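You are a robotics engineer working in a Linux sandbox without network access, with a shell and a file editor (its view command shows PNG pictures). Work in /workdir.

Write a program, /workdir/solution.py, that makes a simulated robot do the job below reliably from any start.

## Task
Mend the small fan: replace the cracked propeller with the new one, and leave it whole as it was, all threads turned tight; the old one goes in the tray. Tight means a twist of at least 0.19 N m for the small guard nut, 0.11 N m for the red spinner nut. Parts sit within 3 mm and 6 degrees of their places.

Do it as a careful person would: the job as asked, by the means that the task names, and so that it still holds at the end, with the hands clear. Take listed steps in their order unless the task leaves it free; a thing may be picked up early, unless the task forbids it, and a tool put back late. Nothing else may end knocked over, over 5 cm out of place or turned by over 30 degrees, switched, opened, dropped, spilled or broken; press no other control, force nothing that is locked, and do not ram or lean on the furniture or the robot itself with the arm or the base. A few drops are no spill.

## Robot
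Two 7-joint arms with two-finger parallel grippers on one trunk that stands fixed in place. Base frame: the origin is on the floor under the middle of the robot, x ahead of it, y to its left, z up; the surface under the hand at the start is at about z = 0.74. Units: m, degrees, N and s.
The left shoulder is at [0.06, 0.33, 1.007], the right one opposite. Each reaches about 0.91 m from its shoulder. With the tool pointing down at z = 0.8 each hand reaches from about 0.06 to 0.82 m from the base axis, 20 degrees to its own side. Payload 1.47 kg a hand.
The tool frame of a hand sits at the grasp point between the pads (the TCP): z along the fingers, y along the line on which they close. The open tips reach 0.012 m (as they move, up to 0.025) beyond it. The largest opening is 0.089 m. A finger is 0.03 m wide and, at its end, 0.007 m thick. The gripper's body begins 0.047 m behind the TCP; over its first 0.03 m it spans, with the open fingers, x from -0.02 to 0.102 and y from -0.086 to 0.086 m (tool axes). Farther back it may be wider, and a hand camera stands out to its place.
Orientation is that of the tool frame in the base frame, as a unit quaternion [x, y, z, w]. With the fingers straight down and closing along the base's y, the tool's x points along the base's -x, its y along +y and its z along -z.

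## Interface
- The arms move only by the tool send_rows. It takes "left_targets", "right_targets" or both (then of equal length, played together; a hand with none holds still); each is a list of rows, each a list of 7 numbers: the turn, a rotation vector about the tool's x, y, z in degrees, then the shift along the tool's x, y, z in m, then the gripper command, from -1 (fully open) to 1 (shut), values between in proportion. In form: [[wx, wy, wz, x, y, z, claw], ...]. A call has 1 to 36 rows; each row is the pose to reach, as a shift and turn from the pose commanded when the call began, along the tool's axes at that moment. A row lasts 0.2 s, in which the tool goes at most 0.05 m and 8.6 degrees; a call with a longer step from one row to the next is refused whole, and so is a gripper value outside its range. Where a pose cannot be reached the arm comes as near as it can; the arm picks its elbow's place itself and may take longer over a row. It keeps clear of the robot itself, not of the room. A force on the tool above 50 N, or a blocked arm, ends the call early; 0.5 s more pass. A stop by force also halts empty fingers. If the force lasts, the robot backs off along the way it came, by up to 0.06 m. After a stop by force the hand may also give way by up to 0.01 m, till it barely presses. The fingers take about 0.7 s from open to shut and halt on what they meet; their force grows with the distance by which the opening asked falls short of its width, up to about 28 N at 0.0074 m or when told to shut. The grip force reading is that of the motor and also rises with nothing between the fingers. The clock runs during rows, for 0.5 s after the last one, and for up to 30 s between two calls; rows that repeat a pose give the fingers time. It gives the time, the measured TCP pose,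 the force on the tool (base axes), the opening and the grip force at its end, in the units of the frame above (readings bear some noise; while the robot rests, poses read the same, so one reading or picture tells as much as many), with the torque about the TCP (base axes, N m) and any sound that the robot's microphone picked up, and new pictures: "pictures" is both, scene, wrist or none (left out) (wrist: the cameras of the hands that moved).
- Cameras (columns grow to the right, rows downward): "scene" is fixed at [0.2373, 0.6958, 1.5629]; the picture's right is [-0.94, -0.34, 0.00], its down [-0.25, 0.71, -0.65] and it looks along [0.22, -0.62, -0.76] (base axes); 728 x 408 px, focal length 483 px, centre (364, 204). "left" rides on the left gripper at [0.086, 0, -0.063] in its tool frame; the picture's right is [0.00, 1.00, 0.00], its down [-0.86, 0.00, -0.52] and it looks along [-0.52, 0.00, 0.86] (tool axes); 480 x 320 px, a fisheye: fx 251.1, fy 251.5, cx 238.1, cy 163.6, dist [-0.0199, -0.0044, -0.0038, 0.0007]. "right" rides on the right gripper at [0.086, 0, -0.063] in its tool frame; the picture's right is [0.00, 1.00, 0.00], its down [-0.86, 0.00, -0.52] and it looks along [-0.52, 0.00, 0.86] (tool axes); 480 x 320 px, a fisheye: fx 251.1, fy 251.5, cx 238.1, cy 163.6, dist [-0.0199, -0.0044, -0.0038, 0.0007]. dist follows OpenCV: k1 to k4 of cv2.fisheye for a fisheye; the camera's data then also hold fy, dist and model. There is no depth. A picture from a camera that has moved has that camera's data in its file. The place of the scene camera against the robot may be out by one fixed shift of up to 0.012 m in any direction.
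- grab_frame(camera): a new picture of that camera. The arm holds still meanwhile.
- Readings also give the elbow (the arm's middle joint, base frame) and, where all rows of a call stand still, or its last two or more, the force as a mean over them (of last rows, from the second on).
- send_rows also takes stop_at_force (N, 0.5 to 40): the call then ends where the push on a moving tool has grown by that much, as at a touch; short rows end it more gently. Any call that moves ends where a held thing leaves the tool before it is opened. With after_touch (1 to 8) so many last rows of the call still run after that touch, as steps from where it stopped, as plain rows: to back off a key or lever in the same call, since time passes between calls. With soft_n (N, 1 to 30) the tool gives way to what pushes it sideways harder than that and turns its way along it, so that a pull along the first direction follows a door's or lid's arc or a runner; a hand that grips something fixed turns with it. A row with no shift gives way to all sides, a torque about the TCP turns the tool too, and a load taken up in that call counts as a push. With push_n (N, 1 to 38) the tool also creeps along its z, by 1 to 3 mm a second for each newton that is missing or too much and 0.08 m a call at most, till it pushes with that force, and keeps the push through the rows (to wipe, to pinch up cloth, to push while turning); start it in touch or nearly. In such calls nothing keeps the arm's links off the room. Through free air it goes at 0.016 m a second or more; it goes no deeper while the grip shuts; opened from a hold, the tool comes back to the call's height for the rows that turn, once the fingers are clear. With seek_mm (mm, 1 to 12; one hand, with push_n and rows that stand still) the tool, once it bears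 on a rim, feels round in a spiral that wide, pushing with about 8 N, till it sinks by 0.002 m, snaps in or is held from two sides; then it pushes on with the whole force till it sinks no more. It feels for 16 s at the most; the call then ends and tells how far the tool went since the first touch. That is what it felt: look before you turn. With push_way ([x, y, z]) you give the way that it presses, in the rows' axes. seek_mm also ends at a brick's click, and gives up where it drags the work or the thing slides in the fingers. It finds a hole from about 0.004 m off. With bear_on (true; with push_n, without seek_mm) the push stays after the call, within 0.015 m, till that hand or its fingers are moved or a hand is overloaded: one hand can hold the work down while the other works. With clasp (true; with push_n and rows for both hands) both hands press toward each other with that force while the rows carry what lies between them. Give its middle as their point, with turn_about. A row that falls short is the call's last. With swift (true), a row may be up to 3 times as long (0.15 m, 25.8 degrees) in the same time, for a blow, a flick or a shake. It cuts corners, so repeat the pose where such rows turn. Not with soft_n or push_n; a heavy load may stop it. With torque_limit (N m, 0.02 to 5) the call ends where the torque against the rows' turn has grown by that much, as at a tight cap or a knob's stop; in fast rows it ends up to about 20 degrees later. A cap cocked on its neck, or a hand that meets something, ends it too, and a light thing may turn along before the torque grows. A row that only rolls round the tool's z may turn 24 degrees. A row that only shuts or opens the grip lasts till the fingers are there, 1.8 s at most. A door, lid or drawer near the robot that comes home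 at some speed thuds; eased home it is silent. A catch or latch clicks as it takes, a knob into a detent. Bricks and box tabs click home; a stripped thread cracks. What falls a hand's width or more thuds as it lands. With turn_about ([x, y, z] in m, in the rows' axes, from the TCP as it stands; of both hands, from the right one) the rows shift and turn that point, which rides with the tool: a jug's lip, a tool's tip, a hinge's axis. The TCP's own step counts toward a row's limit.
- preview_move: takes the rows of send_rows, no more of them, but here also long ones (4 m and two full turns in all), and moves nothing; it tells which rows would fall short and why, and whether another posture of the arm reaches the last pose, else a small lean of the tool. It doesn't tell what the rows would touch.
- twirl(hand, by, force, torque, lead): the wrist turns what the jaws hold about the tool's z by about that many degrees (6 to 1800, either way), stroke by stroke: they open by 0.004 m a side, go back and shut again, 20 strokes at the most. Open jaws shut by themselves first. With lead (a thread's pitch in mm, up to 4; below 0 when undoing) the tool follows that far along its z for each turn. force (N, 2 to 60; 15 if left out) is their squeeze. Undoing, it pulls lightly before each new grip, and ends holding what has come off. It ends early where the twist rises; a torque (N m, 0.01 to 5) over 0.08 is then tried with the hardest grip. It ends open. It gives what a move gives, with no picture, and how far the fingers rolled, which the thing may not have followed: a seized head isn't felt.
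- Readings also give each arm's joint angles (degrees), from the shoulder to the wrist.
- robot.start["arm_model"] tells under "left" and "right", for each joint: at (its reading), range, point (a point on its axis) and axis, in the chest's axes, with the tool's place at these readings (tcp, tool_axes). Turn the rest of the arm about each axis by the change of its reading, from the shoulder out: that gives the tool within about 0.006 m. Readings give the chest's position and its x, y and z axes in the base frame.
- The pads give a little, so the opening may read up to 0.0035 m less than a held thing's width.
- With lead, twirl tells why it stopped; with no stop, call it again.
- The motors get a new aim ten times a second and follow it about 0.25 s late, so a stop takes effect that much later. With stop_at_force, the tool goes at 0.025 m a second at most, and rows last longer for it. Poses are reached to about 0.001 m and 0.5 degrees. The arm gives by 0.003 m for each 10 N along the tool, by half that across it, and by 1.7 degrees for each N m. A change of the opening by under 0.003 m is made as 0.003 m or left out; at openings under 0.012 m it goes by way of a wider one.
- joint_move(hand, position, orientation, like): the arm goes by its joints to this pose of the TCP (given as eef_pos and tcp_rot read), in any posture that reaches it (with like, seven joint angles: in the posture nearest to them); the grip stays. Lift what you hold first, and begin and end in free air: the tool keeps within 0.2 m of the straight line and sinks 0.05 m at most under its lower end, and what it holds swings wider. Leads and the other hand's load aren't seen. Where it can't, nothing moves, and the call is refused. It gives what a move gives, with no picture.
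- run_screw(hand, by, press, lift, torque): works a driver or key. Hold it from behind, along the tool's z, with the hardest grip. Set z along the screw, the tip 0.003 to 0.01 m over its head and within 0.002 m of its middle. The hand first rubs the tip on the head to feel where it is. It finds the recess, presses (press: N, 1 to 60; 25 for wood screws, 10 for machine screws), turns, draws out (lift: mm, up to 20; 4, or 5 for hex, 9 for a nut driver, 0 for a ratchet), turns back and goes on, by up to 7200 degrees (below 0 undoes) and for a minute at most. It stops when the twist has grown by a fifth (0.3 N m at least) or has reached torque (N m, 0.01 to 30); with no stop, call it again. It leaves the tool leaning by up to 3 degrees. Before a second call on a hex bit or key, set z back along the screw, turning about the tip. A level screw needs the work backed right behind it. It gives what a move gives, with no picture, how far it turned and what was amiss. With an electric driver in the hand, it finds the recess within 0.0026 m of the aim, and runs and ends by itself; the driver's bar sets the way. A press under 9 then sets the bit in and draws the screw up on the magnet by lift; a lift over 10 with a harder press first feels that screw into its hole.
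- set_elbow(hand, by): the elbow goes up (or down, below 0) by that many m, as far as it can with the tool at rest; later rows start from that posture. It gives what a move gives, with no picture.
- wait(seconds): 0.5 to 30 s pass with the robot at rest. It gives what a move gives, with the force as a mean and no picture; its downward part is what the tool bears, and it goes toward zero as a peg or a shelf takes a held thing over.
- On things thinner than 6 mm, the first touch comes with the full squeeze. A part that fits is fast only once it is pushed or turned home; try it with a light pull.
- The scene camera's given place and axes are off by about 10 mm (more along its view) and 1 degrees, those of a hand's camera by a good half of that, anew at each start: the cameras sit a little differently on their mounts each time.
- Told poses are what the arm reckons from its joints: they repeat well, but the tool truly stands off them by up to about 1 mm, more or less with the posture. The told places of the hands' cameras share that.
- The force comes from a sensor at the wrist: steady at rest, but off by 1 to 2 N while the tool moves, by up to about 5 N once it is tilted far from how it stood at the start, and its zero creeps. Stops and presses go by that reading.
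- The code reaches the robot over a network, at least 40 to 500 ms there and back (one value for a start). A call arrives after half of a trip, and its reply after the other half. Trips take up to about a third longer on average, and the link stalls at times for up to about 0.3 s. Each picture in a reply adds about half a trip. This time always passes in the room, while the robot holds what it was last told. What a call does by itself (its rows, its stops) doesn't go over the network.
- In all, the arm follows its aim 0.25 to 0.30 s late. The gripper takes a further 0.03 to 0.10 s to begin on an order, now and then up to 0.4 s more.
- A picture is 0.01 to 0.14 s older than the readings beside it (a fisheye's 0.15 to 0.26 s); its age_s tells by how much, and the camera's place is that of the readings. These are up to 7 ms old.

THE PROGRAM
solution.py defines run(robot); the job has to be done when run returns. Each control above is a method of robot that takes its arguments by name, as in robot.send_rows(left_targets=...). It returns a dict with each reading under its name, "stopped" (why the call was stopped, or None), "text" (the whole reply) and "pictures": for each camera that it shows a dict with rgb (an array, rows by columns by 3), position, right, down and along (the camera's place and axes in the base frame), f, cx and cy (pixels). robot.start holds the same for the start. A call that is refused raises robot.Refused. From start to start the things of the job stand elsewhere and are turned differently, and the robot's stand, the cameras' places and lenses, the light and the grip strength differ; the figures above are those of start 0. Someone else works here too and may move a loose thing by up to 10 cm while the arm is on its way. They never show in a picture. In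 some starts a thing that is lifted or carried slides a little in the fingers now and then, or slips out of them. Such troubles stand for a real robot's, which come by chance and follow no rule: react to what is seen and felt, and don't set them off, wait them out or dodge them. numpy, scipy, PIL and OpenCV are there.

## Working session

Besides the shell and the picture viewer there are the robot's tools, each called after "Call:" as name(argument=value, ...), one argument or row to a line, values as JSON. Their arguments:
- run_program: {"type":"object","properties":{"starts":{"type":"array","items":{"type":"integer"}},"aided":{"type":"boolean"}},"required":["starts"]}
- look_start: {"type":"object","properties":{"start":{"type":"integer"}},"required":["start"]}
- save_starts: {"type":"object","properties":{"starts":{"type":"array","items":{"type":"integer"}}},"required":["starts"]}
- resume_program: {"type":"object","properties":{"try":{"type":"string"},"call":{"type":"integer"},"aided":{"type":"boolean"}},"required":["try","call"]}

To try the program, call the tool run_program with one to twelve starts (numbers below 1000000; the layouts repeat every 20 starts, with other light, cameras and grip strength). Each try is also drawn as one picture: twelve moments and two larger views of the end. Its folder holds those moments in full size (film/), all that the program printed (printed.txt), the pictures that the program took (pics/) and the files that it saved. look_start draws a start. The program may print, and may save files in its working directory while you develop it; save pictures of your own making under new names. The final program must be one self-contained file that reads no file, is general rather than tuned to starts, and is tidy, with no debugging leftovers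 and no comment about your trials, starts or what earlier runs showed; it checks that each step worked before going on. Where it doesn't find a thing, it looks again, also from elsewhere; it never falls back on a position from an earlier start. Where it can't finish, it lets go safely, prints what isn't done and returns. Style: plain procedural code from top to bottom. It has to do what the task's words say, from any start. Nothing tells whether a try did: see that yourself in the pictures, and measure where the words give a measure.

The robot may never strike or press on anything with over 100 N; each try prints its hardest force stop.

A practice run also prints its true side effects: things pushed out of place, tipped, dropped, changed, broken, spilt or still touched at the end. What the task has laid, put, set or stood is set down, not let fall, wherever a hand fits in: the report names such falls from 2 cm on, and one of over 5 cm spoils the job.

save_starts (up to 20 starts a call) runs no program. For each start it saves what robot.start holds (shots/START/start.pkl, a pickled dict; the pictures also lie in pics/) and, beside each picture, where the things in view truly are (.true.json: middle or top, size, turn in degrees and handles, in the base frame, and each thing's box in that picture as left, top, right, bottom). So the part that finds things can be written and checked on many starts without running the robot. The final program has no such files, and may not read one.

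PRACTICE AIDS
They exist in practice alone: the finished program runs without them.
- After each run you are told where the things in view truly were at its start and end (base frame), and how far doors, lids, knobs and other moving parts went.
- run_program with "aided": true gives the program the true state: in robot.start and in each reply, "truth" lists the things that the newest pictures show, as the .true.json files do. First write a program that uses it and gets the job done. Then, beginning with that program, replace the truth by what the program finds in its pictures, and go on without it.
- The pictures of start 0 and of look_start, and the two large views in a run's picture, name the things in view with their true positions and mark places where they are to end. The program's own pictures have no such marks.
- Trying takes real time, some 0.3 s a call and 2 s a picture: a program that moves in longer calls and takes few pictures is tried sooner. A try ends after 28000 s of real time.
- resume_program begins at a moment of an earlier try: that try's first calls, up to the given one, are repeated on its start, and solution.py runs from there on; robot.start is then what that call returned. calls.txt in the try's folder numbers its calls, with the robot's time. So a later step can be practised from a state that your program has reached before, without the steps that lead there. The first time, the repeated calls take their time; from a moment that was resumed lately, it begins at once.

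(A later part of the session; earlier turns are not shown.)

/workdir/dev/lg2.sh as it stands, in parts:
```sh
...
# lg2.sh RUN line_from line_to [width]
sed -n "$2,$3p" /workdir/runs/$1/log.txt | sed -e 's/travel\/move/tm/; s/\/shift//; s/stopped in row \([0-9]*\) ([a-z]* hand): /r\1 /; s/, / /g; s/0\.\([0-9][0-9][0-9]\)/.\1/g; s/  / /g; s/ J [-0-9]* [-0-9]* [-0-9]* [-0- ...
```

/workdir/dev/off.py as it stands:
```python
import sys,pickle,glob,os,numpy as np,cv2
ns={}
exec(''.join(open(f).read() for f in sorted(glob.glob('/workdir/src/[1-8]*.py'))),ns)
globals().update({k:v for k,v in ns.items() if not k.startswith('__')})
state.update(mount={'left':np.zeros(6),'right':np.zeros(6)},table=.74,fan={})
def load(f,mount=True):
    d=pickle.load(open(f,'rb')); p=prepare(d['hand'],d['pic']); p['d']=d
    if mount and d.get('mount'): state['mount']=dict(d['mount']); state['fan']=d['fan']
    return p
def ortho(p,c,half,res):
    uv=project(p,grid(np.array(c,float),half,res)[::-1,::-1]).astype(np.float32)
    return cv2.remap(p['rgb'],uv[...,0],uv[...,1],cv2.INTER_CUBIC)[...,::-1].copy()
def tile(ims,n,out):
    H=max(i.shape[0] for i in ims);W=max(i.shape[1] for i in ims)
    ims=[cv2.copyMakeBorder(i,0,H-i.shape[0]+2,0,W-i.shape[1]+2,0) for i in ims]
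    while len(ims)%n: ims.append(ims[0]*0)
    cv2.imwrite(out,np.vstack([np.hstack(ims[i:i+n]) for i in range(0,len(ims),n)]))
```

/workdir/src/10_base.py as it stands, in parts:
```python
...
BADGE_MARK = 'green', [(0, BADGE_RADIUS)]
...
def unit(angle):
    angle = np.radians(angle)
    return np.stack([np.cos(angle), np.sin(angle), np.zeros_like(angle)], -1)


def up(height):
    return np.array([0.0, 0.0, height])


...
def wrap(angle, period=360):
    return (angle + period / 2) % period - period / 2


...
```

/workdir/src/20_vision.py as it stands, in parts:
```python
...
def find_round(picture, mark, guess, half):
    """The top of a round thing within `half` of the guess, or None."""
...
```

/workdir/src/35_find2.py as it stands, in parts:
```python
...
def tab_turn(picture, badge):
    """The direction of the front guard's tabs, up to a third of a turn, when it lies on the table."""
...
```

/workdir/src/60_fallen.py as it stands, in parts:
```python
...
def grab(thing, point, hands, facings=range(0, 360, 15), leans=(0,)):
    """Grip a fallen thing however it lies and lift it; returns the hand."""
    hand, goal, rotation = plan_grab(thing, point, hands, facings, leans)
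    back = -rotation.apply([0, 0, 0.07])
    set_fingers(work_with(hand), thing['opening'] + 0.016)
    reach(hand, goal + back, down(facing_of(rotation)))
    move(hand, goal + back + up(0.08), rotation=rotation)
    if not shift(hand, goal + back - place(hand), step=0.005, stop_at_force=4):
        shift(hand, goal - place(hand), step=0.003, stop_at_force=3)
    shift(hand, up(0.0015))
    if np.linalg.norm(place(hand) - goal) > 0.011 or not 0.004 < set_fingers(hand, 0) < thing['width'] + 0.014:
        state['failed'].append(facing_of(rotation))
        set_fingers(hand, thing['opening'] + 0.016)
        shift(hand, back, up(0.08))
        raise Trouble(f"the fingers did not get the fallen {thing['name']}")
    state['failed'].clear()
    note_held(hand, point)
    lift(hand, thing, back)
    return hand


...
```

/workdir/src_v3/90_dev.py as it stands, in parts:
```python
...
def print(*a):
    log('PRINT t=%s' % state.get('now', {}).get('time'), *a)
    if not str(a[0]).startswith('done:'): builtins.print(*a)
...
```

Call:
run_program(
  starts=[60,61,62,63,64,65,66,67,68,69,70,71],
  aided=true,
)

```text
start 60: the program ran to its end; ended at 1503 s after 588 calls; force stops 0; side effects: none; picture: runs/026_start60/film.png
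truly, at the start (base frame, m): new propeller middle [0.4, 0.251, 0.757], turned -138.0 degrees; small front guard middle [0.465, -0.07, 0.9], turned -90.0 degrees; small rear guard middle [0.465, -0.07, 0.855], turned -90.0 degrees; small guard nut middle [0.455, -0.07, 0.842], turned -90.0 degrees; red spinner nut middle [0.455, -0.07, 0.9], turned -90.0 degrees; black guard pin middle [0.582, -0.07, 0.876], turned -90.0 degrees; black guard pin middle [0.391, 0.04, 0.876], turned -90.0 degrees; black guard pin middle [0.392, -0.18, 0.876], turned -90.0 degrees; cracked propeller middle [0.455, -0.08, 0.874], turned -90.0 degrees; guard scrap top [0.458, -0.363, 0.744], turned -109.0 degrees
truly, at the end (base frame, m): new propeller middle [0.447, -0.063, 0.874], turned 139.0 degrees; small front guard middle [0.485, 0.06, 0.844], turned -78.0 degrees; small rear guard middle [0.465, -0.07, 0.855], turned -90.0 degrees; red spinner nut middle [0.455, -0.07, 0.9], turned -85.0 degrees; black guard pin middle [0.295, -0.253, 0.757], turned -179.0 degrees; black guard pin middle [0.295, -0.285, 0.757], turned -169.0 degrees; black guard pin middle [0.295, -0.316, 0.757], turned -60.0 degrees; cracked propeller middle [0.459, -0.365, 0.761], turned 166.0 degrees; guard scrap top [0.458, -0.363, 0.744], turned -109.0 degrees; yellow cross screwdriver middle [0.519, 0.625, 0.848], turned 83.0 degrees; rubber cord bush middle [0.385, 0.62, 0.755], turned -90.0 degrees; grey pivot cap middle [0.385, 0.69, 0.747], turned -90.0 degrees; pointer dial middle [0.465, 0.69, 0.751], turned -60.0 degrees; tray middle [0.458, -0.363, 0.755], turned -109.0 degrees; toothed tilt ring middle [0.32, 0.765, 0.744], turned -90.0 degrees; black capacitor middle [0.395, 0.775, 0.755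], turned -96.0 degrees
the held thing slipped out; trying again
the front guard is not down in its seat; trying again
the front guard is not down in its seat; trying again
the held thing slipped out; trying again
the fingers did not get the fallen front guard; trying again
the fingers did not get the fallen front guard; trying again
the fingers did not get the fallen front guard; trying again
Stopped: too many tries have failed. Not done: fit the front guard; press the guard pins home.

start 61: the program ran to its end; ended at 1152 s after 466 calls; force stops 0; side effects: none; picture: runs/026_start61/film.png
truly, at the start (base frame, m): new propeller middle [0.54, 0.278, 0.757], turned -117.0 degrees; small front guard middle [0.515, 0.03, 0.9], turned -90.0 degrees; small rear guard middle [0.515, 0.03, 0.855], turned -90.0 degrees; small guard nut middle [0.505, 0.03, 0.842], turned -90.0 degrees; red spinner nut middle [0.505, 0.03, 0.9], turned -90.0 degrees; black guard pin middle [0.632, 0.03, 0.876], turned -90.0 degrees; black guard pin middle [0.441, 0.14, 0.876], turned -90.0 degrees; black guard pin middle [0.441, -0.08, 0.876], turned -90.0 degrees; cracked propeller middle [0.505, 0.02, 0.874], turned -90.0 degrees; guard scrap top [0.673, -0.242, 0.744], turned -95.0 degrees
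truly, at the end (base frame, m): new propeller middle [0.504, 0.02, 0.874], turned -96.0 degrees; small front guard middle [0.515, 0.03, 0.9], turned -90.0 degrees; small rear guard middle [0.515, 0.03, 0.855], turned -90.0 degrees; small guard nut middle [0.505, 0.03, 0.842], turned -90.0 degrees; red spinner nut middle [0.505, 0.03, 0.9], turned -36.0 degrees; black guard pin middle [0.632, 0.03, 0.876], turned -88.0 degrees; black guard pin middle [0.442, 0.14, 0.875], turned -91.0 degrees; black guard pin middle [0.442, -0.08, 0.876], turned -89.0 degrees; cracked propeller middle [0.66, -0.253, 0.761], turned -165.0 degrees; guard scrap top [0.673, -0.242, 0.744], turned -95.0 degrees; yellow cross screwdriver middle [0.569, 0.725, 0.848], turned 83.0 degrees; rubber cord bush middle [0.435, 0.72, 0.755], turned -90.0 degrees; red fibre washer middle [0.36, 0.78, 0.751], turned -90.0 degrees; grey pivot cap middle [0.435, 0.79, 0.747], turned -90.0 degrees
the front guard is not where it was seen; trying again
The fan is mended.

start 62: the program ran to its end; ended at 1047 s after 430 calls; force stops 0; side effects: none; picture: runs/026_start62/film.png
truly, at the start (base frame, m): new propeller middle [0.535, 0.351, 0.757], turned -134.0 degrees; small front guard middle [0.565, 0.08, 0.9], turned -90.0 degrees; small rear guard middle [0.565, 0.08, 0.855], turned -90.0 degrees; small guard nut middle [0.555, 0.08, 0.842], turned -90.0 degrees; red spinner nut middle [0.555, 0.08, 0.9], turned -90.0 degrees; black guard pin middle [0.682, 0.08, 0.876], turned -90.0 degrees; black guard pin middle [0.491, 0.19, 0.876], turned -90.0 degrees; black guard pin middle [0.491, -0.03, 0.876], turned -90.0 degrees; cracked propeller middle [0.555, 0.07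, 0.874], turned -90.0 degrees; guard scrap top [0.639, -0.14, 0.744], turned -97.0 degrees
truly, at the end (base frame, m): new propeller middle [0.546, 0.085, 0.874], turned 152.0 degrees; small front guard middle [0.565, 0.08, 0.9], turned -90.0 degrees; small rear guard middle [0.565, 0.08, 0.855], turned -90.0 degrees; red spinner nut middle [0.555, 0.08, 0.9], turned 93.0 degrees; black guard pin middle [0.682, 0.08, 0.876], turned -94.0 degrees; black guard pin middle [0.492, 0.19, 0.876], turned -92.0 degrees; black guard pin middle [0.492, -0.03, 0.876], turned -86.0 degrees; cracked propeller middle [0.634, -0.146, 0.761], turned 168.0 degrees; guard scrap top [0.639, -0.14, 0.744], turned -97.0 degrees; rubber cord bush middle [0.485, 0.77, 0.755], turned -90.0 degrees
The fan is mended.

start 63: the program ran to its end; ended at 1013 s after 435 calls; force stops 0; side effects: none; picture: runs/026_start63/film.png
truly, at the start (base frame, m): new propeller middle [0.42, 0.304, 0.757], turned -153.0 degrees; small front guard middle [0.465, 0.03, 0.9], turned -90.0 degrees; small rear guard middle [0.465, 0.03, 0.855], turned -90.0 degrees; small guard nut middle [0.455, 0.03, 0.842], turned -90.0 degrees; red spinner nut middle [0.455, 0.03, 0.9], turned -90.0 degrees; black guard pin middle [0.582, 0.03, 0.876], turned -90.0 degrees; black guard pin middle [0.391, 0.14, 0.876], turned -90.0 degrees; black guard pin middle [0.392, -0.08, 0.876], turned -90.0 degrees; cracked propeller middle [0.455, 0.02, 0.874], turned -90.0 degrees; guard scrap top [0.615, -0.283, 0.744], turned -88.0 degrees
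truly, at the end (base frame, m): new propeller middle [0.446, 0.035, 0.874], turned 149.0 degrees; small front guard middle [0.465, 0.03, 0.9], turned -90.0 degrees; small rear guard middle [0.465, 0.03, 0.855], turned -90.0 degrees; small guard nut middle [0.455, 0.03, 0.842], turned -90.0 degrees; red spinner nut middle [0.455, 0.03, 0.9], turned 143.0 degrees; black guard pin middle [0.582, 0.03, 0.875], turned -89.0 degrees; black guard pin middle [0.391, 0.14, 0.876], turned -91.0 degrees; black guard pin middle [0.392, -0.08, 0.876], turned -89.0 degrees; cracked propeller middle [0.601, -0.269, 0.761], turned 156.0 degrees; guard scrap top [0.615, -0.283, 0.744], turned -88.0 degrees; yellow cross screwdriver middle [0.519, 0.725, 0.848], turned 83.0 degrees; red fibre washer middle [0.31, 0.78, 0.751], turned -90.0 degrees
The fan is mended.

start 64: the program ran to its end; ended at 1403 s after 549 calls; force stops 0; side effects: none; picture: runs/026_start64/film.png
truly, at the start (base frame, m): new propeller middle [0.576, 0.21, 0.757], turned -21.0 degrees; small front guard middle [0.565, -0.07, 0.9], turned -90.0 degrees; small rear guard middle [0.565, -0.07, 0.855], turned -90.0 degrees; black guard pin middle [0.682, -0.07, 0.876], turned -90.0 degrees; black guard pin middle [0.491, 0.04, 0.876], turned -90.0 degrees; black guard pin middle [0.492, -0.18, 0.876], turned -90.0 degrees; cracked propeller middle [0.555, -0.08, 0.874], turned -90.0 degrees; guard scrap top [0.722, -0.399, 0.744], turned -96.0 degrees
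truly, at the end (base frame, m): new propeller middle [0.545, -0.067, 0.874], turned 167.0 degrees; small front guard middle [0.565, -0.07, 0.9], turned -90.0 degrees; small rear guard middle [0.565, -0.07, 0.855], turned -90.0 degrees; small guard nut middle [0.555, -0.07, 0.842], turned -87.0 degrees; red spinner nut middle [0.555, -0.07, 0.9], turned 112.0 degrees; black guard pin middle [0.682, -0.07, 0.877], turned -90.0 degrees; black guard pin middle [0.491, 0.04, 0.875], turned -91.0 degrees; black guard pin middle [0.492, -0.18, 0.877], turned 42.0 degrees; cracked propeller middle [0.711, -0.388, 0.761], turned 138.0 degrees; guard scrap top [0.722, -0.399, 0.744], turned -96.0 degrees; red fibre washer middle [0.41, 0.68, 0.751], turned -90.0 degrees; rubber cord bush middle [0.485, 0.62, 0.755], turned -90.0 degrees; yellow cross screwdriver middle [0.619, 0.625, 0.848], turned 83.0 degrees; grey pivot cap middle [0.485, 0.69, 0.747], turned -90.0 degrees
a pin does not stand in the block; trying again
The fan is mended.

start 65: the program ran to its end; ended at 1102 s after 436 calls; force stops 0; side effects: none; picture: runs/026_start65/film.png
truly, at the start (base frame, m): new propeller middle [0.587, 0.399, 0.757], turned -84.0 degrees; small front guard middle [0.565, 0.03, 0.9], turned -90.0 degrees; small rear guard middle [0.565, 0.03, 0.855], turned -90.0 degrees; small guard nut middle [0.555, 0.03, 0.842], turned -90.0 degrees; red spinner nut middle [0.555, 0.03, 0.9], turned -90.0 degrees; black guard pin middle [0.682, 0.03, 0.876], turned -90.0 degrees; black guard pin middle [0.491, 0.14, 0.876], turned -90.0 degrees; black guard pin middle [0.491, -0.08, 0.876], turned -90.0 degrees; cracked propeller middle [0.555, 0.02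, 0.874], turned -90.0 degrees; guard scrap top [0.6, -0.248, 0.744], turned -93.0 degrees
truly, at the end (base frame, m): new propeller middle [0.555, 0.02, 0.874], turned -91.0 degrees; small front guard middle [0.565, 0.03, 0.9], turned -90.0 degrees; small rear guard middle [0.565, 0.03, 0.855], turned -90.0 degrees; small guard nut middle [0.555, 0.03, 0.842], turned -140.0 degrees; red spinner nut middle [0.555, 0.03, 0.9], turned -59.0 degrees; black guard pin middle [0.682, 0.03, 0.875], turned -90.0 degrees; black guard pin middle [0.491, 0.14, 0.877], turned -91.0 degrees; black guard pin middle [0.492, -0.08, 0.875], turned -89.0 degrees; cracked propeller middle [0.586, -0.233, 0.761], turned 127.0 degrees; guard scrap top [0.6, -0.248, 0.744], turned -93.0 degrees; rubber cord bush middle [0.485, 0.72, 0.755], turned -90.0 degrees; red fibre washer middle [0.41, 0.78, 0.751], turned -90.0 degrees; yellow cross screwdriver middle [0.619, 0.725, 0.848], turned 83.0 degrees
The fan is mended.

start 66: the program ran to its end; ended at 1103 s after 454 calls; force stops 0; side effects: none; picture: runs/026_start66/film.png
truly, at the start (base frame, m): new propeller middle [0.511, 0.295, 0.757], turned -5.0 degrees; small front guard middle [0.515, -0.02, 0.9], turned -90.0 degrees; small rear guard middle [0.515, -0.02, 0.855], turned -90.0 degrees; small guard nut middle [0.505, -0.02, 0.842], turned -90.0 degrees; red spinner nut middle [0.505, -0.02, 0.9], turned -90.0 degrees; black guard pin middle [0.632, -0.02, 0.876], turned -90.0 degrees; black guard pin middle [0.441, 0.09, 0.876], turned -90.0 degrees; black guard pin middle [0.442, -0.13, 0.876], turned -90.0 degrees; cracked propeller middle [0.505, -0.03, 0.874], turned -90.0 degrees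; guard scrap top [0.484, -0.395, 0.744], turned -124.0 degrees
truly, at the end (base frame, m): new propeller middle [0.504, -0.029, 0.874], turned -96.0 degrees; small front guard middle [0.515, -0.02, 0.9], turned -90.0 degrees; small rear guard middle [0.515, -0.02, 0.855], turned -90.0 degrees; red spinner nut middle [0.505, -0.02, 0.9], turned -67.0 degrees; black guard pin middle [0.632, -0.02, 0.876], turned -89.0 degrees; black guard pin middle [0.442, 0.09, 0.876], turned -93.0 degrees; black guard pin middle [0.442, -0.13, 0.876], turned -89.0 degrees; cracked propeller middle [0.47, -0.392, 0.761], turned -159.0 degrees; guard scrap top [0.484, -0.395, 0.744], turned -124.0 degrees; yellow cross screwdriver middle [0.569, 0.675, 0.848], turned 83.0 degrees; rubber cord bush middle [0.435, 0.67, 0.755], turned -90.0 degrees; tray middle [0.484, -0.395, 0.755], turned -124.0 degrees; grey pivot cap middle [0.435, 0.74, 0.747], turned -90.0 degrees
the fingers did not close on the spinner nut; trying again
The fan is mended.

start 67: the program ran to its end; ended at 1073 s after 437 calls; force stops 0; side effects: none; picture: runs/026_start67/film.png
truly, at the start (base frame, m): new propeller middle [0.532, 0.327, 0.757], turned -2.0 degrees; small front guard middle [0.615, 0.03, 0.9], turned -90.0 degrees; small rear guard middle [0.615, 0.03, 0.855], turned -90.0 degrees; small guard nut middle [0.605, 0.03, 0.842], turned -90.0 degrees; red spinner nut middle [0.605, 0.03, 0.9], turned -90.0 degrees; black guard pin middle [0.732, 0.03, 0.876], turned -90.0 degrees; black guard pin middle [0.541, 0.14, 0.876], turned -90.0 degrees; black guard pin middle [0.542, -0.08, 0.876], turned -90.0 degrees; cracked propeller middle [0.605, 0.02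, 0.874], turned -90.0 degrees; guard scrap top [0.666, -0.316, 0.744], turned -116.0 degrees
truly, at the end (base frame, m): new propeller middle [0.606, 0.02, 0.874], turned -88.0 degrees; small front guard middle [0.615, 0.031, 0.9], turned -90.0 degrees; small rear guard middle [0.615, 0.03, 0.855], turned -90.0 degrees; red spinner nut middle [0.605, 0.03, 0.9], turned -61.0 degrees; black guard pin middle [0.732, 0.03, 0.876], turned -91.0 degrees; black guard pin middle [0.541, 0.14, 0.876], turned -91.0 degrees; black guard pin middle [0.542, -0.08, 0.876], turned -87.0 degrees; cracked propeller middle [0.667, -0.317, 0.761], turned 155.0 degrees; guard scrap top [0.666, -0.316, 0.744], turned -116.0 degrees; rubber cord bush middle [0.535, 0.72, 0.755], turned -90.0 degrees
The fan is mended.

start 68: the program ran to its end; ended at 1041 s after 442 calls; force stops 0; side effects: none; picture: runs/026_start68/film.png
truly, at the start (base frame, m): new propeller middle [0.499, 0.287, 0.757], turned 6.0 degrees; small front guard middle [0.565, 0.03, 0.9], turned -90.0 degrees; small rear guard middle [0.565, 0.03, 0.855], turned -90.0 degrees; small guard nut middle [0.555, 0.03, 0.842], turned -90.0 degrees; red spinner nut middle [0.555, 0.03, 0.9], turned -90.0 degrees; black guard pin middle [0.682, 0.03, 0.876], turned -90.0 degrees; black guard pin middle [0.491, 0.14, 0.876], turned -90.0 degrees; black guard pin middle [0.492, -0.08, 0.876], turned -90.0 degrees; cracked propeller middle [0.555, 0.02, 0.874], turned -90.0 degrees; guard scrap top [0.689, -0.236, 0.744], turned -85.0 degrees
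truly, at the end (base frame, m): new propeller middle [0.564, 0.035, 0.874], turned 30.0 degrees; small front guard middle [0.565, 0.03, 0.9], turned -90.0 degrees; small rear guard middle [0.565, 0.03, 0.855], turned -90.0 degrees; red spinner nut middle [0.555, 0.03, 0.9], turned 122.0 degrees; black guard pin middle [0.682, 0.03, 0.875], turned -90.0 degrees; black guard pin middle [0.492, 0.14, 0.876], turned -91.0 degrees; cracked propeller middle [0.68, -0.227, 0.761], turned 164.0 degrees; guard scrap top [0.689, -0.236, 0.744], turned -85.0 degrees; rubber cord bush middle [0.485, 0.72, 0.755], turned -90.0 degrees; red fibre washer middle [0.41, 0.78, 0.751], turned -90.0 degrees; yellow cross screwdriver middle [0.619, 0.725, 0.848], turned 83.0 degrees
The fan is mended.

start 69: the program ran to its end; ended at 1049 s after 425 calls; force stops 0; side effects: none; picture: runs/026_start69/film.png
truly, at the start (base frame, m): new propeller middle [0.377, 0.289, 0.757], turned 108.0 degrees; small front guard middle [0.465, -0.07, 0.9], turned -90.0 degrees; small rear guard middle [0.465, -0.07, 0.855], turned -90.0 degrees; small guard nut middle [0.455, -0.07, 0.842], turned -90.0 degrees; red spinner nut middle [0.455, -0.07, 0.9], turned -90.0 degrees; black guard pin middle [0.582, -0.07, 0.876], turned -90.0 degrees; black guard pin middle [0.391, 0.04, 0.876], turned -90.0 degrees; black guard pin middle [0.392, -0.18, 0.876], turned -90.0 degrees; cracked propeller middle [0.455, -0.08, 0.874], turned -90.0 degrees; guard scrap top [0.526, -0.342, 0.744], turned -58.0 degrees
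truly, at the end (base frame, m): new propeller middle [0.463, -0.065, 0.874], turned 31.0 degrees; small front guard middle [0.464, -0.07, 0.9], turned -90.0 degrees; small rear guard middle [0.465, -0.07, 0.855], turned -90.0 degrees; red spinner nut middle [0.455, -0.07, 0.9], turned -60.0 degrees; black guard pin middle [0.582, -0.07, 0.875], turned -89.0 degrees; black guard pin middle [0.392, -0.18, 0.876], turned -89.0 degrees; cracked propeller middle [0.534, -0.326, 0.761], turned 93.0 degrees; guard scrap top [0.526, -0.342, 0.744], turned -58.0 degrees; yellow cross screwdriver middle [0.519, 0.625, 0.848], turned 83.0 degrees; rubber cord bush middle [0.385, 0.62, 0.755], turned -90.0 degrees; red fibre washer middle [0.31, 0.68, 0.751], turned -90.0 degrees; grey pivot cap middle [0.385, 0.69, 0.747], turned -90.0 degrees; pointer dial middle [0.465, 0.69, 0.751], turned -60.0 degrees; toothed tilt ring middle [0.32, 0.765, 0.744], turned -90.0 degrees; black capacitor middle [0.395, 0.775, 0.755], turned -96.0 degrees; pole clamp knob middle [0.555, 0.716, 0.769], turned -90.0 degrees
The fan is mended.

start 70: the program ran to its end; ended at 1064 s after 428 calls; force stops 0; side effects: none; picture: runs/026_start70/film.png
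truly, at the start (base frame, m): new propeller middle [0.436, 0.39, 0.757], turned 157.0 degrees; small front guard middle [0.465, 0.03, 0.9], turned -90.0 degrees; small rear guard middle [0.465, 0.03, 0.855], turned -90.0 degrees; small guard nut middle [0.455, 0.03, 0.842], turned -90.0 degrees; red spinner nut middle [0.455, 0.03, 0.9], turned -90.0 degrees; black guard pin middle [0.582, 0.03, 0.876], turned -90.0 degrees; black guard pin middle [0.391, 0.14, 0.876], turned -90.0 degrees; black guard pin middle [0.392, -0.08, 0.876], turned -90.0 degrees; cracked propeller middle [0.455, 0.02, 0.874], turned -90.0 degrees; guard scrap top [0.463, -0.192, 0.744], turned -91.0 degrees; tray middle [0.463, -0.192, 0.755], turned -91.0 degrees
truly, at the end (base frame, m): new propeller middle [0.446, 0.036, 0.874], turned 149.0 degrees; small front guard middle [0.465, 0.03, 0.9], turned -90.0 degrees; small rear guard middle [0.465, 0.03, 0.855], turned -90.0 degrees; red spinner nut middle [0.455, 0.03, 0.9], turned 146.0 degrees; black guard pin middle [0.582, 0.03, 0.875], turned -89.0 degrees; black guard pin middle [0.392, -0.08, 0.876], turned -88.0 degrees; cracked propeller middle [0.478, -0.203, 0.761], turned -69.0 degrees; guard scrap top [0.463, -0.192, 0.744], turned -91.0 degrees; yellow cross screwdriver middle [0.519, 0.725, 0.848], turned 83.0 degrees; rubber cord bush middle [0.385, 0.72, 0.755], turned -90.0 degrees; grey pivot cap middle [0.385, 0.79, 0.747], turned -90.0 degrees
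The fan is mended.

start 71: the program ran to its end; ended at 1174 s after 455 calls; force stops 0; side effects: none; picture: runs/026_start71/film.png
truly, at the start (base frame, m): new propeller middle [0.485, 0.367, 0.757], turned -70.0 degrees; small front guard middle [0.565, 0.08, 0.9], turned -90.0 degrees; small rear guard middle [0.565, 0.08, 0.855], turned -90.0 degrees; small guard nut middle [0.555, 0.08, 0.842], turned -90.0 degrees; red spinner nut middle [0.555, 0.08, 0.9], turned -90.0 degrees; black guard pin middle [0.682, 0.08, 0.876], turned -90.0 degrees; black guard pin middle [0.491, 0.19, 0.876], turned -90.0 degrees; black guard pin middle [0.491, -0.03, 0.876], turned -90.0 degrees; cracked propeller middle [0.555, 0.07, 0.874], turned -90.0 degrees; guard scrap top [0.679, -0.274, 0.744], turned -89.0 degrees
truly, at the end (base frame, m): new propeller middle [0.555, 0.07, 0.874], turned -91.0 degrees; small front guard middle [0.565, 0.08, 0.9], turned -90.0 degrees; small rear guard middle [0.565, 0.08, 0.855], turned -90.0 degrees; red spinner nut middle [0.555, 0.08, 0.9], turned -36.0 degrees; black guard pin middle [0.682, 0.08, 0.876], turned -90.0 degrees; black guard pin middle [0.492, 0.19, 0.875], turned -92.0 degrees; black guard pin middle [0.492, -0.03, 0.875], turned -90.0 degrees; cracked propeller middle [0.668, -0.288, 0.761], turned -160.0 degrees; guard scrap top [0.679, -0.274, 0.744], turned -89.0 degrees; rubber cord bush middle [0.485, 0.77, 0.755], turned -90.0 degrees
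the front guard is not where it was seen; trying again
The fan is mended.
```

```bash
cd /workdir && cat > dev/tr.py <<'E'
import sys,pickle,glob,numpy as np
run,name=sys.argv[1:3]; last=None
for f in sorted(glob.glob(f'/workdir/runs/{run}/p*.pkl')):
    d=pickle.load(open(f,'rb'))
    T=[(np.round(t['centre'],3).tolist(),t['yaw'],t['tilt']) for t in d['truth'] or [] if name in t['name'] and 'centre' in t]
    if T and T!=last: print(f[-8:-4],d['where'][-44:],*T); last=T
E
python dev/tr.py 026_start60 'front guard'; grep -n "PRINT" runs/026_start60/log.txt | cut -c1-150; for s in 60 64 61 66; do echo == $s;python dev/tr.py 026_start$s 'new prop'; done
```

```text
p001 get_bearings/find_fan/look ([0.465, -0.07, 0.9], -90.0, 0)
p044 ake_spinner_off/spot_for_spinner/survey/look ([0.551, 0.451, 0.77], -93.0, 0)
p058 recover_guard/search/locate_tray/survey/look ([0.465, -0.071, 0.907], -93.0, 0)
p065 fit_guard/locate_guard/views_round/look ([0.552, 0.453, 0.77], -93.0, 0)
p068 recover_guard/search/locate_tray/survey/look ([0.465, -0.072, 0.907], -93.0, 0)
p075 fit_guard/locate_guard/views_round/look ([0.552, 0.448, 0.77], -98.0, 0)
p078 recover_guard/search/locate_tray/survey/look ([0.487, 0.041, 0.849], -76.0, 54)
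p089 recover_guard/search/locate_tray/survey/look ([0.487, 0.045, 0.848], -76.0, 52)
p100 recover_guard/search/locate_tray/survey/look ([0.485, 0.06, 0.844], -78.0, 47)
88:PRINT t=154.1 the held thing slipped out; trying again
107:PRINT t=190.8 done: search pin 1.3213000297546387 [0.2829, -0.0624, 0.7571]
117:PRINT t=207.7 done: turning spot 0.124 [-0.154, -0.488, 0.008] -8.3661
118:PRINT t=207.7 done: grab 0.0095 right 135.0 [0.332, -0.332, -0.8829]
137:PRINT t=251.5 done: lie 1078 1.3626 [0.0036, 0.0063] [0.2954, -0.5565, 0.7469]
310:PRINT t=775.4 done: hub proud by -0.0006
343:PRINT t=984.7 done: spinner proud by 0.0001
375:PRINT t=1037.7 done: guard proud by 0.0066
376:PRINT t=1037.7 the front guard is not down in its seat; trying again
395:PRINT t=1075.2 done: search front guard 0.9718000292778015 [0.4543, -0.0688, 0.9341]
396:PRINT t=1075.2 done: grab -0.0 left -45.0 [0.0, 0.0, -1.0]
441:PRINT t=1167.0 done: guard proud by 0.0066
442:PRINT t=1167.0 the front guard is not down in its seat; trying again
461:PRINT t=1201.1 done: search front guard 0.9726999998092651 [0.4542, -0.0693, 0.9341]
462:PRINT t=1201.1 done: grab -0.0 left -45.0 [0.0, 0.0, -1.0]
497:PRINT t=1277.3 the held thing slipped out; trying again
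516:PRINT t=1312.8 done: search front guard 0.5806999802589417 [0.4533, -0.0323, 0.9341]
526:PRINT t=1330.3 done: search front guard 0.9476000070571899 [0.5253, -0.0803, 0.8691]
527:PRINT t=1330.3 done: grab -0.0 left -45.0 [0.0, 0.0, -1.0]
537:PRINT t=1351.3 the fingers did not get the fallen front guard; trying again
555:PRINT t=1385.8 done: search front guard 0.5796999931335449 [0.4533, -0.0293, 0.9341]
565:PRINT t=1403.4 done: search front guard 0.9391999840736389 [0.5253, -0.0803, 0.8691]
566:PRINT t=1403.4 done: grab -0.0004 left -0.0 [0.0, 0.0, -1.0]
576:PRINT t=1425.6 the fingers did not get the fallen front guard; trying again
594:PRINT t=1458.3 done: search front guard 0.633899986743927 [0.4503, -0.0263, 0.9291]
604:PRINT t=1475.9 done: search front guard 0.7389000058174133 [0.5163, -0.0743, 0.8741]
605:PRINT t=1475.9 done: grab -0.0005 left 270.0 [0.0, 0.0, -1.0]
615:PRINT t=1500.0 the fingers did not get the fallen front guard; trying again
616:PRINT t=1500.0 Stopped: too many tries have failed. Not done: fit the front guard; press the guard pins home.
== 60
p001 get_bearings/find_fan/look ([0.4, 0.251, 0.757], -138.0, 0)
p053 fit_spinner/locate_spinner/views_round/look ([0.447, -0.064, 0.874], 147.0, 0)
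p078 recover_guard/search/locate_tray/survey/look ([0.448, -0.063, 0.874], 138.0, 0)
== 64
p001 get_bearings/find_fan/look ([0.576, 0.21, 0.757], -21.0, 0)
p063 fit_spinner/locate_spinner/views_round/look ([0.555, -0.08, 0.874], -88.0, 0)
p065 fit_guard/locate_guard/views_round/look ([0.545, -0.067, 0.874], 167.0, 0)
== 61
p001 get_bearings/find_fan/look ([0.54, 0.278, 0.757], -117.0, 0)
p043 fit_spinner/locate_spinner/views_round/look ([0.504, 0.02, 0.874], -96.0, 0)
== 66
p001 get_bearings/find_fan/look ([0.511, 0.295, 0.757], -5.0, 0)
p041 fit_spinner/locate_spinner/views_round/look ([0.504, -0.029, 0.874], -96.0, 0)
```

View /workdir/runs/026_start60/film.png

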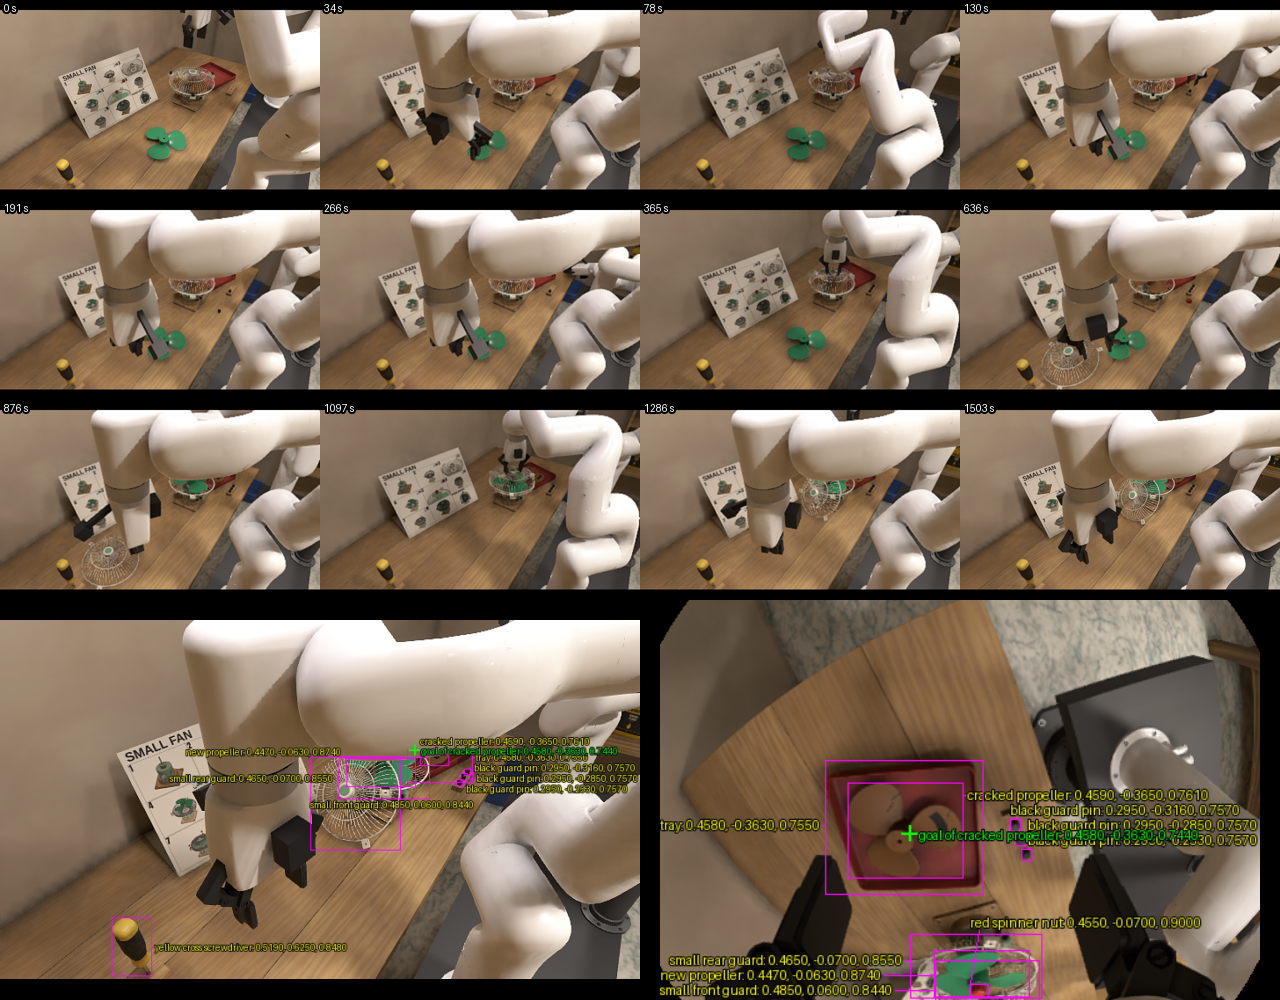

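```bash
cd /workdir && cat > dev/ev4.py <<'E'
import sys; sys.path.insert(0,'/workdir/dev')
from off import *
ims=[]
for f in sorted(glob.glob('/workdir/runs/02[3-9]*/p*.pkl')):
    d=pickle.load(open(f,'rb'))
    if 'locate_guard/view_from' not in d['where']: continue
    p=load(f); t=[t for t in d['truth'] if 'front guard' in t['name']][0]
    c=np.array(t['centre'])-.0105*unit(t['yaw']+90); c[2]=d['fan']['left'][2]+.06
    top=find_round(p,BADGE_MARK,c,.02)
    if top is None: print(f[14:],'no badge'); continue
    a=tab_turn(p,top)
    print(f[14:-4],'true %.0f est %.1f err %.1f'%(wrap(t['yaw']+90,120),wrap(a,120),wrap(a-t['yaw']-90,120)),'lugs',d.get('lugs',[None])[0],(top-d['fan']['left']).round(2))
    if '026_start60' in f: ims.append(ortho(p,top-up(.0555),.16,.0006))
tile(ims[:2],2,'/tmp/a.png')
E
python dev/ev4.py
```

```text
023_start42/p043 true -3 est -2.9 err 0.1 lugs None [-0.08  0.52  0.06]
023_start44/p045 true 0 est -0.3 err -0.3 lugs None [-0.07  0.53  0.06]
023_start47/p043 true 0 est -0.2 err -0.2 lugs None [0.04 0.52 0.06]
023_start50/p044 true 0 est -0.1 err -0.1 lugs None [-0.11  0.55  0.06]
023_start54/p043 true 0 est -0.1 err -0.1 lugs None [-0.07  0.51  0.06]
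023_start55/p043 true 0 est 0.1 err 0.1 lugs None [-0.07  0.41  0.06]
025_start46/p102 true 2 est 2.3 err 0.3 lugs -0.5 [0.12 0.52 0.06]
025_start46/p112 true -1 est -1.4 err -0.4 lugs -0.5 [0.12 0.52 0.06]
025_start50/p089 true -3 est -2.9 err 0.1 lugs 0.0 [-0.11  0.56  0.06]
025_start50/p099 true -3 est -3.1 err -0.1 lugs 0.0 [-0.11  0.55  0.06]
025_start52/p092 true 0 est -0.1 err -0.1 lugs -0.5 [-0.1   0.54  0.06]
026_start60/p056 true -3 est -2.9 err 0.1 lugs 0.0 [0.09 0.52 0.06]
026_start60/p066 true -3 est -2.7 err 0.3 lugs 0.0 [0.09 0.52 0.06]
026_start60/p076 true -8 est -7.8 err 0.2 lugs 0.0 [0.09 0.52 0.06]
026_start61/p046 true 0 est -0.0 err -0.0 lugs 0.0 [-0.08  0.49  0.06]
026_start61/p049 true 3 est 3.4 err 0.4 lugs 0.0 [-0.04  0.55  0.06]
026_start62/p044 true 0 est -0.2 err -0.2 lugs 0.0 [-0.08  0.53  0.06]
026_start63/p047 true -1 est -0.9 err 0.1 lugs 0.0 [-0.08  0.53  0.06]
026_start64/p066 true 0 est -0.1 err -0.1 lugs -0.5 [-0.08  0.52  0.06]
026_start65/p044 true 0 est 0.2 err 0.2 lugs 0.0 [-0.11  0.24  0.06]
026_start66/p046 true 0 est -0.1 err -0.1 lugs -0.5 [0.12 0.52 0.06]
026_start67/p044 true 0 est -0.1 err -0.1 lugs -0.5 [0.04 0.51 0.06]
026_start68/p046 true 0 est -0.1 err -0.1 lugs 0.0 [0.05 0.48 0.06]
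026_start69/p044 true 0 est -0.0 err -0.0 lugs 0.0 [0.04 0.53 0.06]
026_start70/p045 true 0 est -0.3 err -0.3 lugs 0.0 [-0.11  0.55  0.06]
026_start71/p046 true 0 est -0.2 err -0.2 lugs 0.0 [0.09 0.52 0.06]
026_start71/p049 true 1 est 0.7 err -0.3 lugs 0.0 [-0.01  0.51  0.06]
```

View /tmp/a.png

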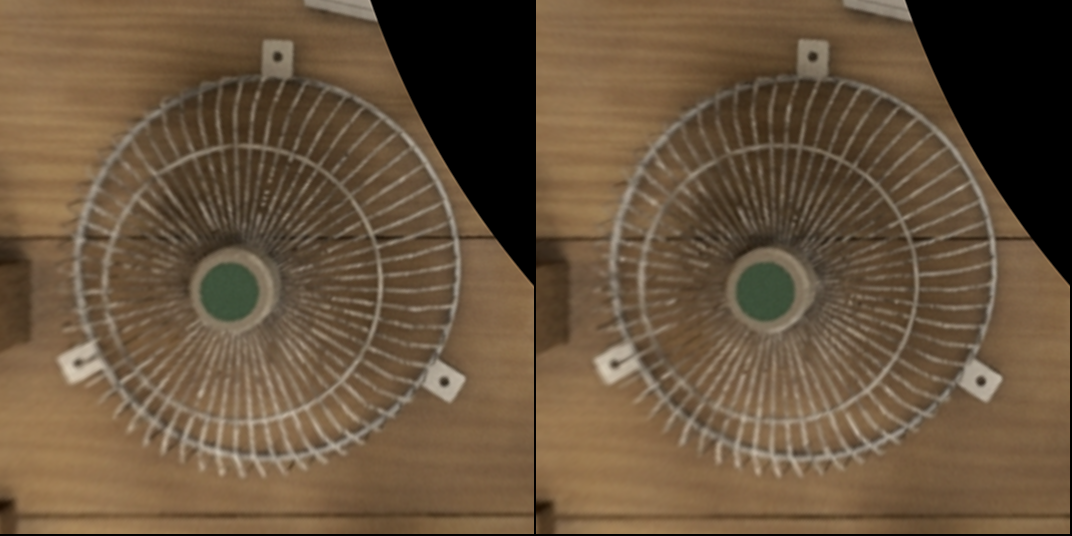

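```bash
cd /workdir && grep -nE "take_guard_off/(take/grip|shift|set_down)|fit_guard/(pick/grip|lift|seat_guard)|recover_guard/(grab/(set|lift)|lay)" runs/026_start60/log.txt | sed -e 's/travel\/move/tm/; s/\/shift//; s/stopped in row \([0-9]*\) ([a-z]* hand): /r\1 /; s/, / /g; s/0\.\([0-9][0-9][0-9]\)/.\1/g; s/  / /g; s/ J [-0-9]* [-0-9]* [-0-9]* [-0-9]*//; s/set_fingers/sf/; s/^[0-9]*://' | cut -c1-170 | head -48
```

```text
#194 t363.3 L take_guard_off/take/grip/lower p [.455 -.069 .9452] fac -60.1 tilt 0.1 F [-0.2 0.2 0.7] Tz -0.01 w .0496 
#195 t364.6 L take_guard_off/take/grip/lower p [.4539 -.0697 .9409] fac -60.1 tilt 0.1 F [-0.3 0.2 0.8] Tz -0.01 w .0496 
#196 t366.4 L take_guard_off/take/grip/sf p [.4546 -.0693 .9416] fac -60.0 tilt 0.1 F [-0.6 0.6 3.1] Tz -0.04 w .0397 
#197 t368.0 L take_guard_off p [.4546 -.0693 .9556] fac -60.0 tilt 0.1 F [-0.5 0.2 -0.5] Tz -0.01 w .0397 
#198 t373.0 L take_guard_off/set_down/carry/tm p [.5392 .4538 1.0052] fac -59.7 tilt 0.3 F [-0.4 -0.2 -0.6] Tz -0.01 w .0397 
#199 t375.2 L take_guard_off/set_down/carry/tm p [.5402 .4523 .8613] fac -60.3 tilt 0.1 F [-0.3 0.0 -0.9] Tz -0.01 w .0393 
#200 t379.8 L take_guard_off/set_down/touch p [.541 .4519 .8139] fac -60.3 tilt 0.2 F [0.2 0.1 0.2] Tz 0.0 w .0393 ['r19 TOUCH']
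#201 t381.0 L take_guard_off/set_down/let_go/sf p [.541 .4519 .8139] fac -60.3 tilt 0.1 F [0.0 0.0 0.6] Tz -0.01 w .0496 
#202 t382.5 L take_guard_off/set_down/let_go p [.5406 .4521 .8492] fac -60.3 tilt 0.2 F [-0.3 -0.1 0.7] Tz -0.01 w .0496 
#352 t1012.0 L fit_guard/pick/grip/lower p [.5413 .4524 .8153] fac -62.5 tilt 0.3 F [-0.1 0.1 -0.5] Tz 0.0 w .0496 
#353 t1013.2 L fit_guard/pick/grip/lower p [.5414 .4523 .8104] fac -62.5 tilt 0.3 F [-0.1 0.5 -0.7] Tz 0.0 w .0496 
#354 t1014.7 L fit_guard/pick/grip/sf p [.5413 .4522 .8112] fac -62.5 tilt 0.2 F [-0.6 0.1 1.6] Tz 0.02 w .0397 
#355 t1016.7 L fit_guard/lift p [.5413 .452 0.85] fac -62.5 tilt 0.3 F [0.1 0.3 -1.7] Tz -0.01 w .0397 
#356 t1022.0 L fit_guard/seat_guard/carry/tm p [.4635 -.0107 1.0091] fac -60.3 tilt 0.1 F [0.0 0.4 -1.7] Tz -0.01 w .0397 
#357 t1023.2 L fit_guard/seat_guard/carry/tm p [.4549 -.0689 1.0083] fac -59.5 tilt 0.1 F [0.2 0.4 -1.2] Tz 0.0 w .0397 
#358 t1024.9 L fit_guard/seat_guard/carry/tm p [.4551 -.0694 .9656] fac -59.6 tilt 0.1 F [0.2 0.2 -1.8] Tz 0.0 w .0397 
#359 t1026.2 L fit_guard/seat_guard/move p [.4547 -.0688 .9587] fac -59.6 tilt 0.1 F [0.2 0.6 -1.7] Tz 0.0 w .0397 
#360 t1028.0 L fit_guard/seat_guard/lower p [.4553 -.0694 .9487] fac -59.5 tilt 0.1 F [-0.2 0.5 2.1] Tz 0.08 w .0393 
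#361 t1029.3 L fit_guard/seat_guard/lower p [.4552 -.0694 .9487] fac -59.5 tilt 0.1 F [-0.1 0.5 0.6] Tz 0.07 w .0393 ['r3 TOUCH']
#362 t1030.6 L fit_guard/seat_guard/let_go/sf p [.4552 -.0694 .9487] fac -59.6 tilt 0.1 F [0.0 0.5 0.1] Tz 0.0 w .0496 
#363 t1032.0 L fit_guard/seat_guard/let_go p [.454 -0.07 .9839] fac -59.6 tilt 0.2 F [0.1 0.5 -0.1] Tz -0.01 w .0496 
#387 t1080.6 L recover_guard/grab/sf p [0.3 .5298 1.0893] fac 25.7 tilt 0.1 F [-0.1 0.4 -0.5] Tz 0.0 w .0659 
#393 t1099.1 L recover_guard/grab/sf p [.4543 -.0691 .9485] fac -44.7 tilt 0.2 F [-1.0 1.4 2.4] Tz 0.11 w .0399 
#394 t1102.0 L recover_guard/grab/lift p [.4546 -.0693 1.0166] fac -44.7 tilt 0.2 F [-0.2 0.8 -1.8] Tz -0.01 w .0399 
#395 t1103.0 L recover_guard/lay/move p [.4546 -.0692 1.0165] fac -44.7 tilt 0.2 F [0.0 0.7 -1.9] Tz -0.01 w .0399 
#396 t1107.6 L recover_guard/lay/tm p [.5423 .4523 1.045] fac -44.7 tilt 0.2 F [0.1 0.5 -2.0] Tz -0.01 w .0399 
#397 t1109.9 L recover_guard/lay/tm p [.5404 .4537 .8847] fac -44.7 tilt 0.2 F [0.0 0.3 -1.7] Tz -0.01 w .0399 
#398 t1116.2 L recover_guard/lay/touch p [.5411 .4543 .8113] fac -44.7 tilt 0.3 F [-0.2 1.2 -0.2] Tz -0.05 w .0399 ['r28 TOUCH']
#399 t1117.9 L recover_guard/lay/let_go/sf p [.5411 .4543 .8113] fac -44.7 tilt 0.3 F [-0.2 0.6 -0.6] Tz -0.01 w .054 
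#400 t1119.8 L recover_guard/lay/let_go p [.5401 .454 .8715] fac -44.7 tilt 0.3 F [0.2 0.6 -0.7] Tz -0.01 w .054 
#415 t1142.1 L fit_guard/pick/grip/lower p [.5424 .4543 .8148] fac -62.7 tilt 0.3 F [0.2 0.9 -0.8] Tz 0.0 w 0.05 
#416 t1143.3 L fit_guard/pick/grip/lower p [.5414 .4535 .8109] fac -62.7 tilt 0.3 F [-0.1 0.8 -0.7] Tz -0.01 w 0.05 
#417 t1145.1 L fit_guard/pick/grip/sf p [.5424 .4537 .8114] fac -62.7 tilt 0.1 F [-0.6 0.5 0.9] Tz -0.01 w .0397 
#418 t1147.2 L fit_guard/lift p [.5419 .4537 .8507] fac -62.7 tilt 0.2 F [-0.3 1.1 -2.3] Tz -0.01 w .0397 
#419 t1152.4 L fit_guard/seat_guard/carry/tm p [.4626 -.0116 1.0082] fac -60.5 tilt 0.3 F [0.5 1.1 -2.5] Tz -0.01 w .0393 
#420 t1153.7 L fit_guard/seat_guard/carry/tm p [.4558 -.0684 1.0076] fac -60.0 tilt 0.2 F [0.6 1.1 -2.6] Tz -0.02 w .0393 
#421 t1155.3 L fit_guard/seat_guard/carry/tm p [.4543 -.0701 .966] fac -59.6 tilt 0.1 F [0.0 0.9 -2.4] Tz -0.01 w .0393 
#422 t1156.5 L fit_guard/seat_guard/move p [.4551 -.0689 .9593] fac -60.1 tilt 0.4 F [0.0 1.1 -2.3] Tz -0.01 w .0393 
#423 t1158.5 L fit_guard/seat_guard/lower p [.455 -.0708 .9523] fac -60.0 tilt 0.2 F [0.3 0.7 -0.9] Tz -0.03 w .0393 ['r5 TOUCH']
#424 t1159.7 L fit_guard/seat_guard/let_go/sf p [.4545 -.0699 .9522] fac -60.0 tilt 0.2 F [0.2 0.8 -0.9] Tz -0.01 w .0496 
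#425 t1161.2 L fit_guard/seat_guard/let_go p [.4549 -0.07 .9871] fac -60.0 tilt 0.2 F [-0.1 1.0 -1.0] Tz -0.01 w .0496 
#449 t1205.8 L recover_guard/grab/sf p [.3003 .5304 1.089] fac 25.0 tilt 0.1 F [-0.2 1.0 -1.2] Tz -0.01 w .0659 
#455 t1224.2 L recover_guard/grab/sf p [.4546 -.0691 .9483] fac -45.0 tilt 0.3 F [-0.8 0.4 1.6] Tz 0.04 w .0399 
#456 t1227.1 L recover_guard/grab/lift p [.4544 -.0688 1.0168] fac -45.0 tilt 0.3 F [0.1 1.1 -2.0] Tz -0.01 w .0399 
#457 t1228.1 L recover_guard/lay/move p [.4546 -.0687 1.0175] fac -45.0 tilt 0.3 F [0.0 0.7 -2.3] Tz -0.02 w .0399 
#458 t1232.8 L recover_guard/lay/tm p [.5406 .4536 1.0429] fac -45.0 tilt 0.1 F [0.2 1.0 -2.0] Tz -0.01 w .0397 
#459 t1235.0 L recover_guard/lay/tm p [.5404 .4512 .8837] fac -45.0 tilt 0.1 F [0.2 1.1 -1.8] Tz -0.01 w .0397 
#460 t1241.4 L recover_guard/lay/touch p [.5413 .4511 .8127] fac -45.0 tilt 0.1 F [0.2 1.3 -1.3] Tz 0.02 w .0397 ['r28 TOUCH']
```

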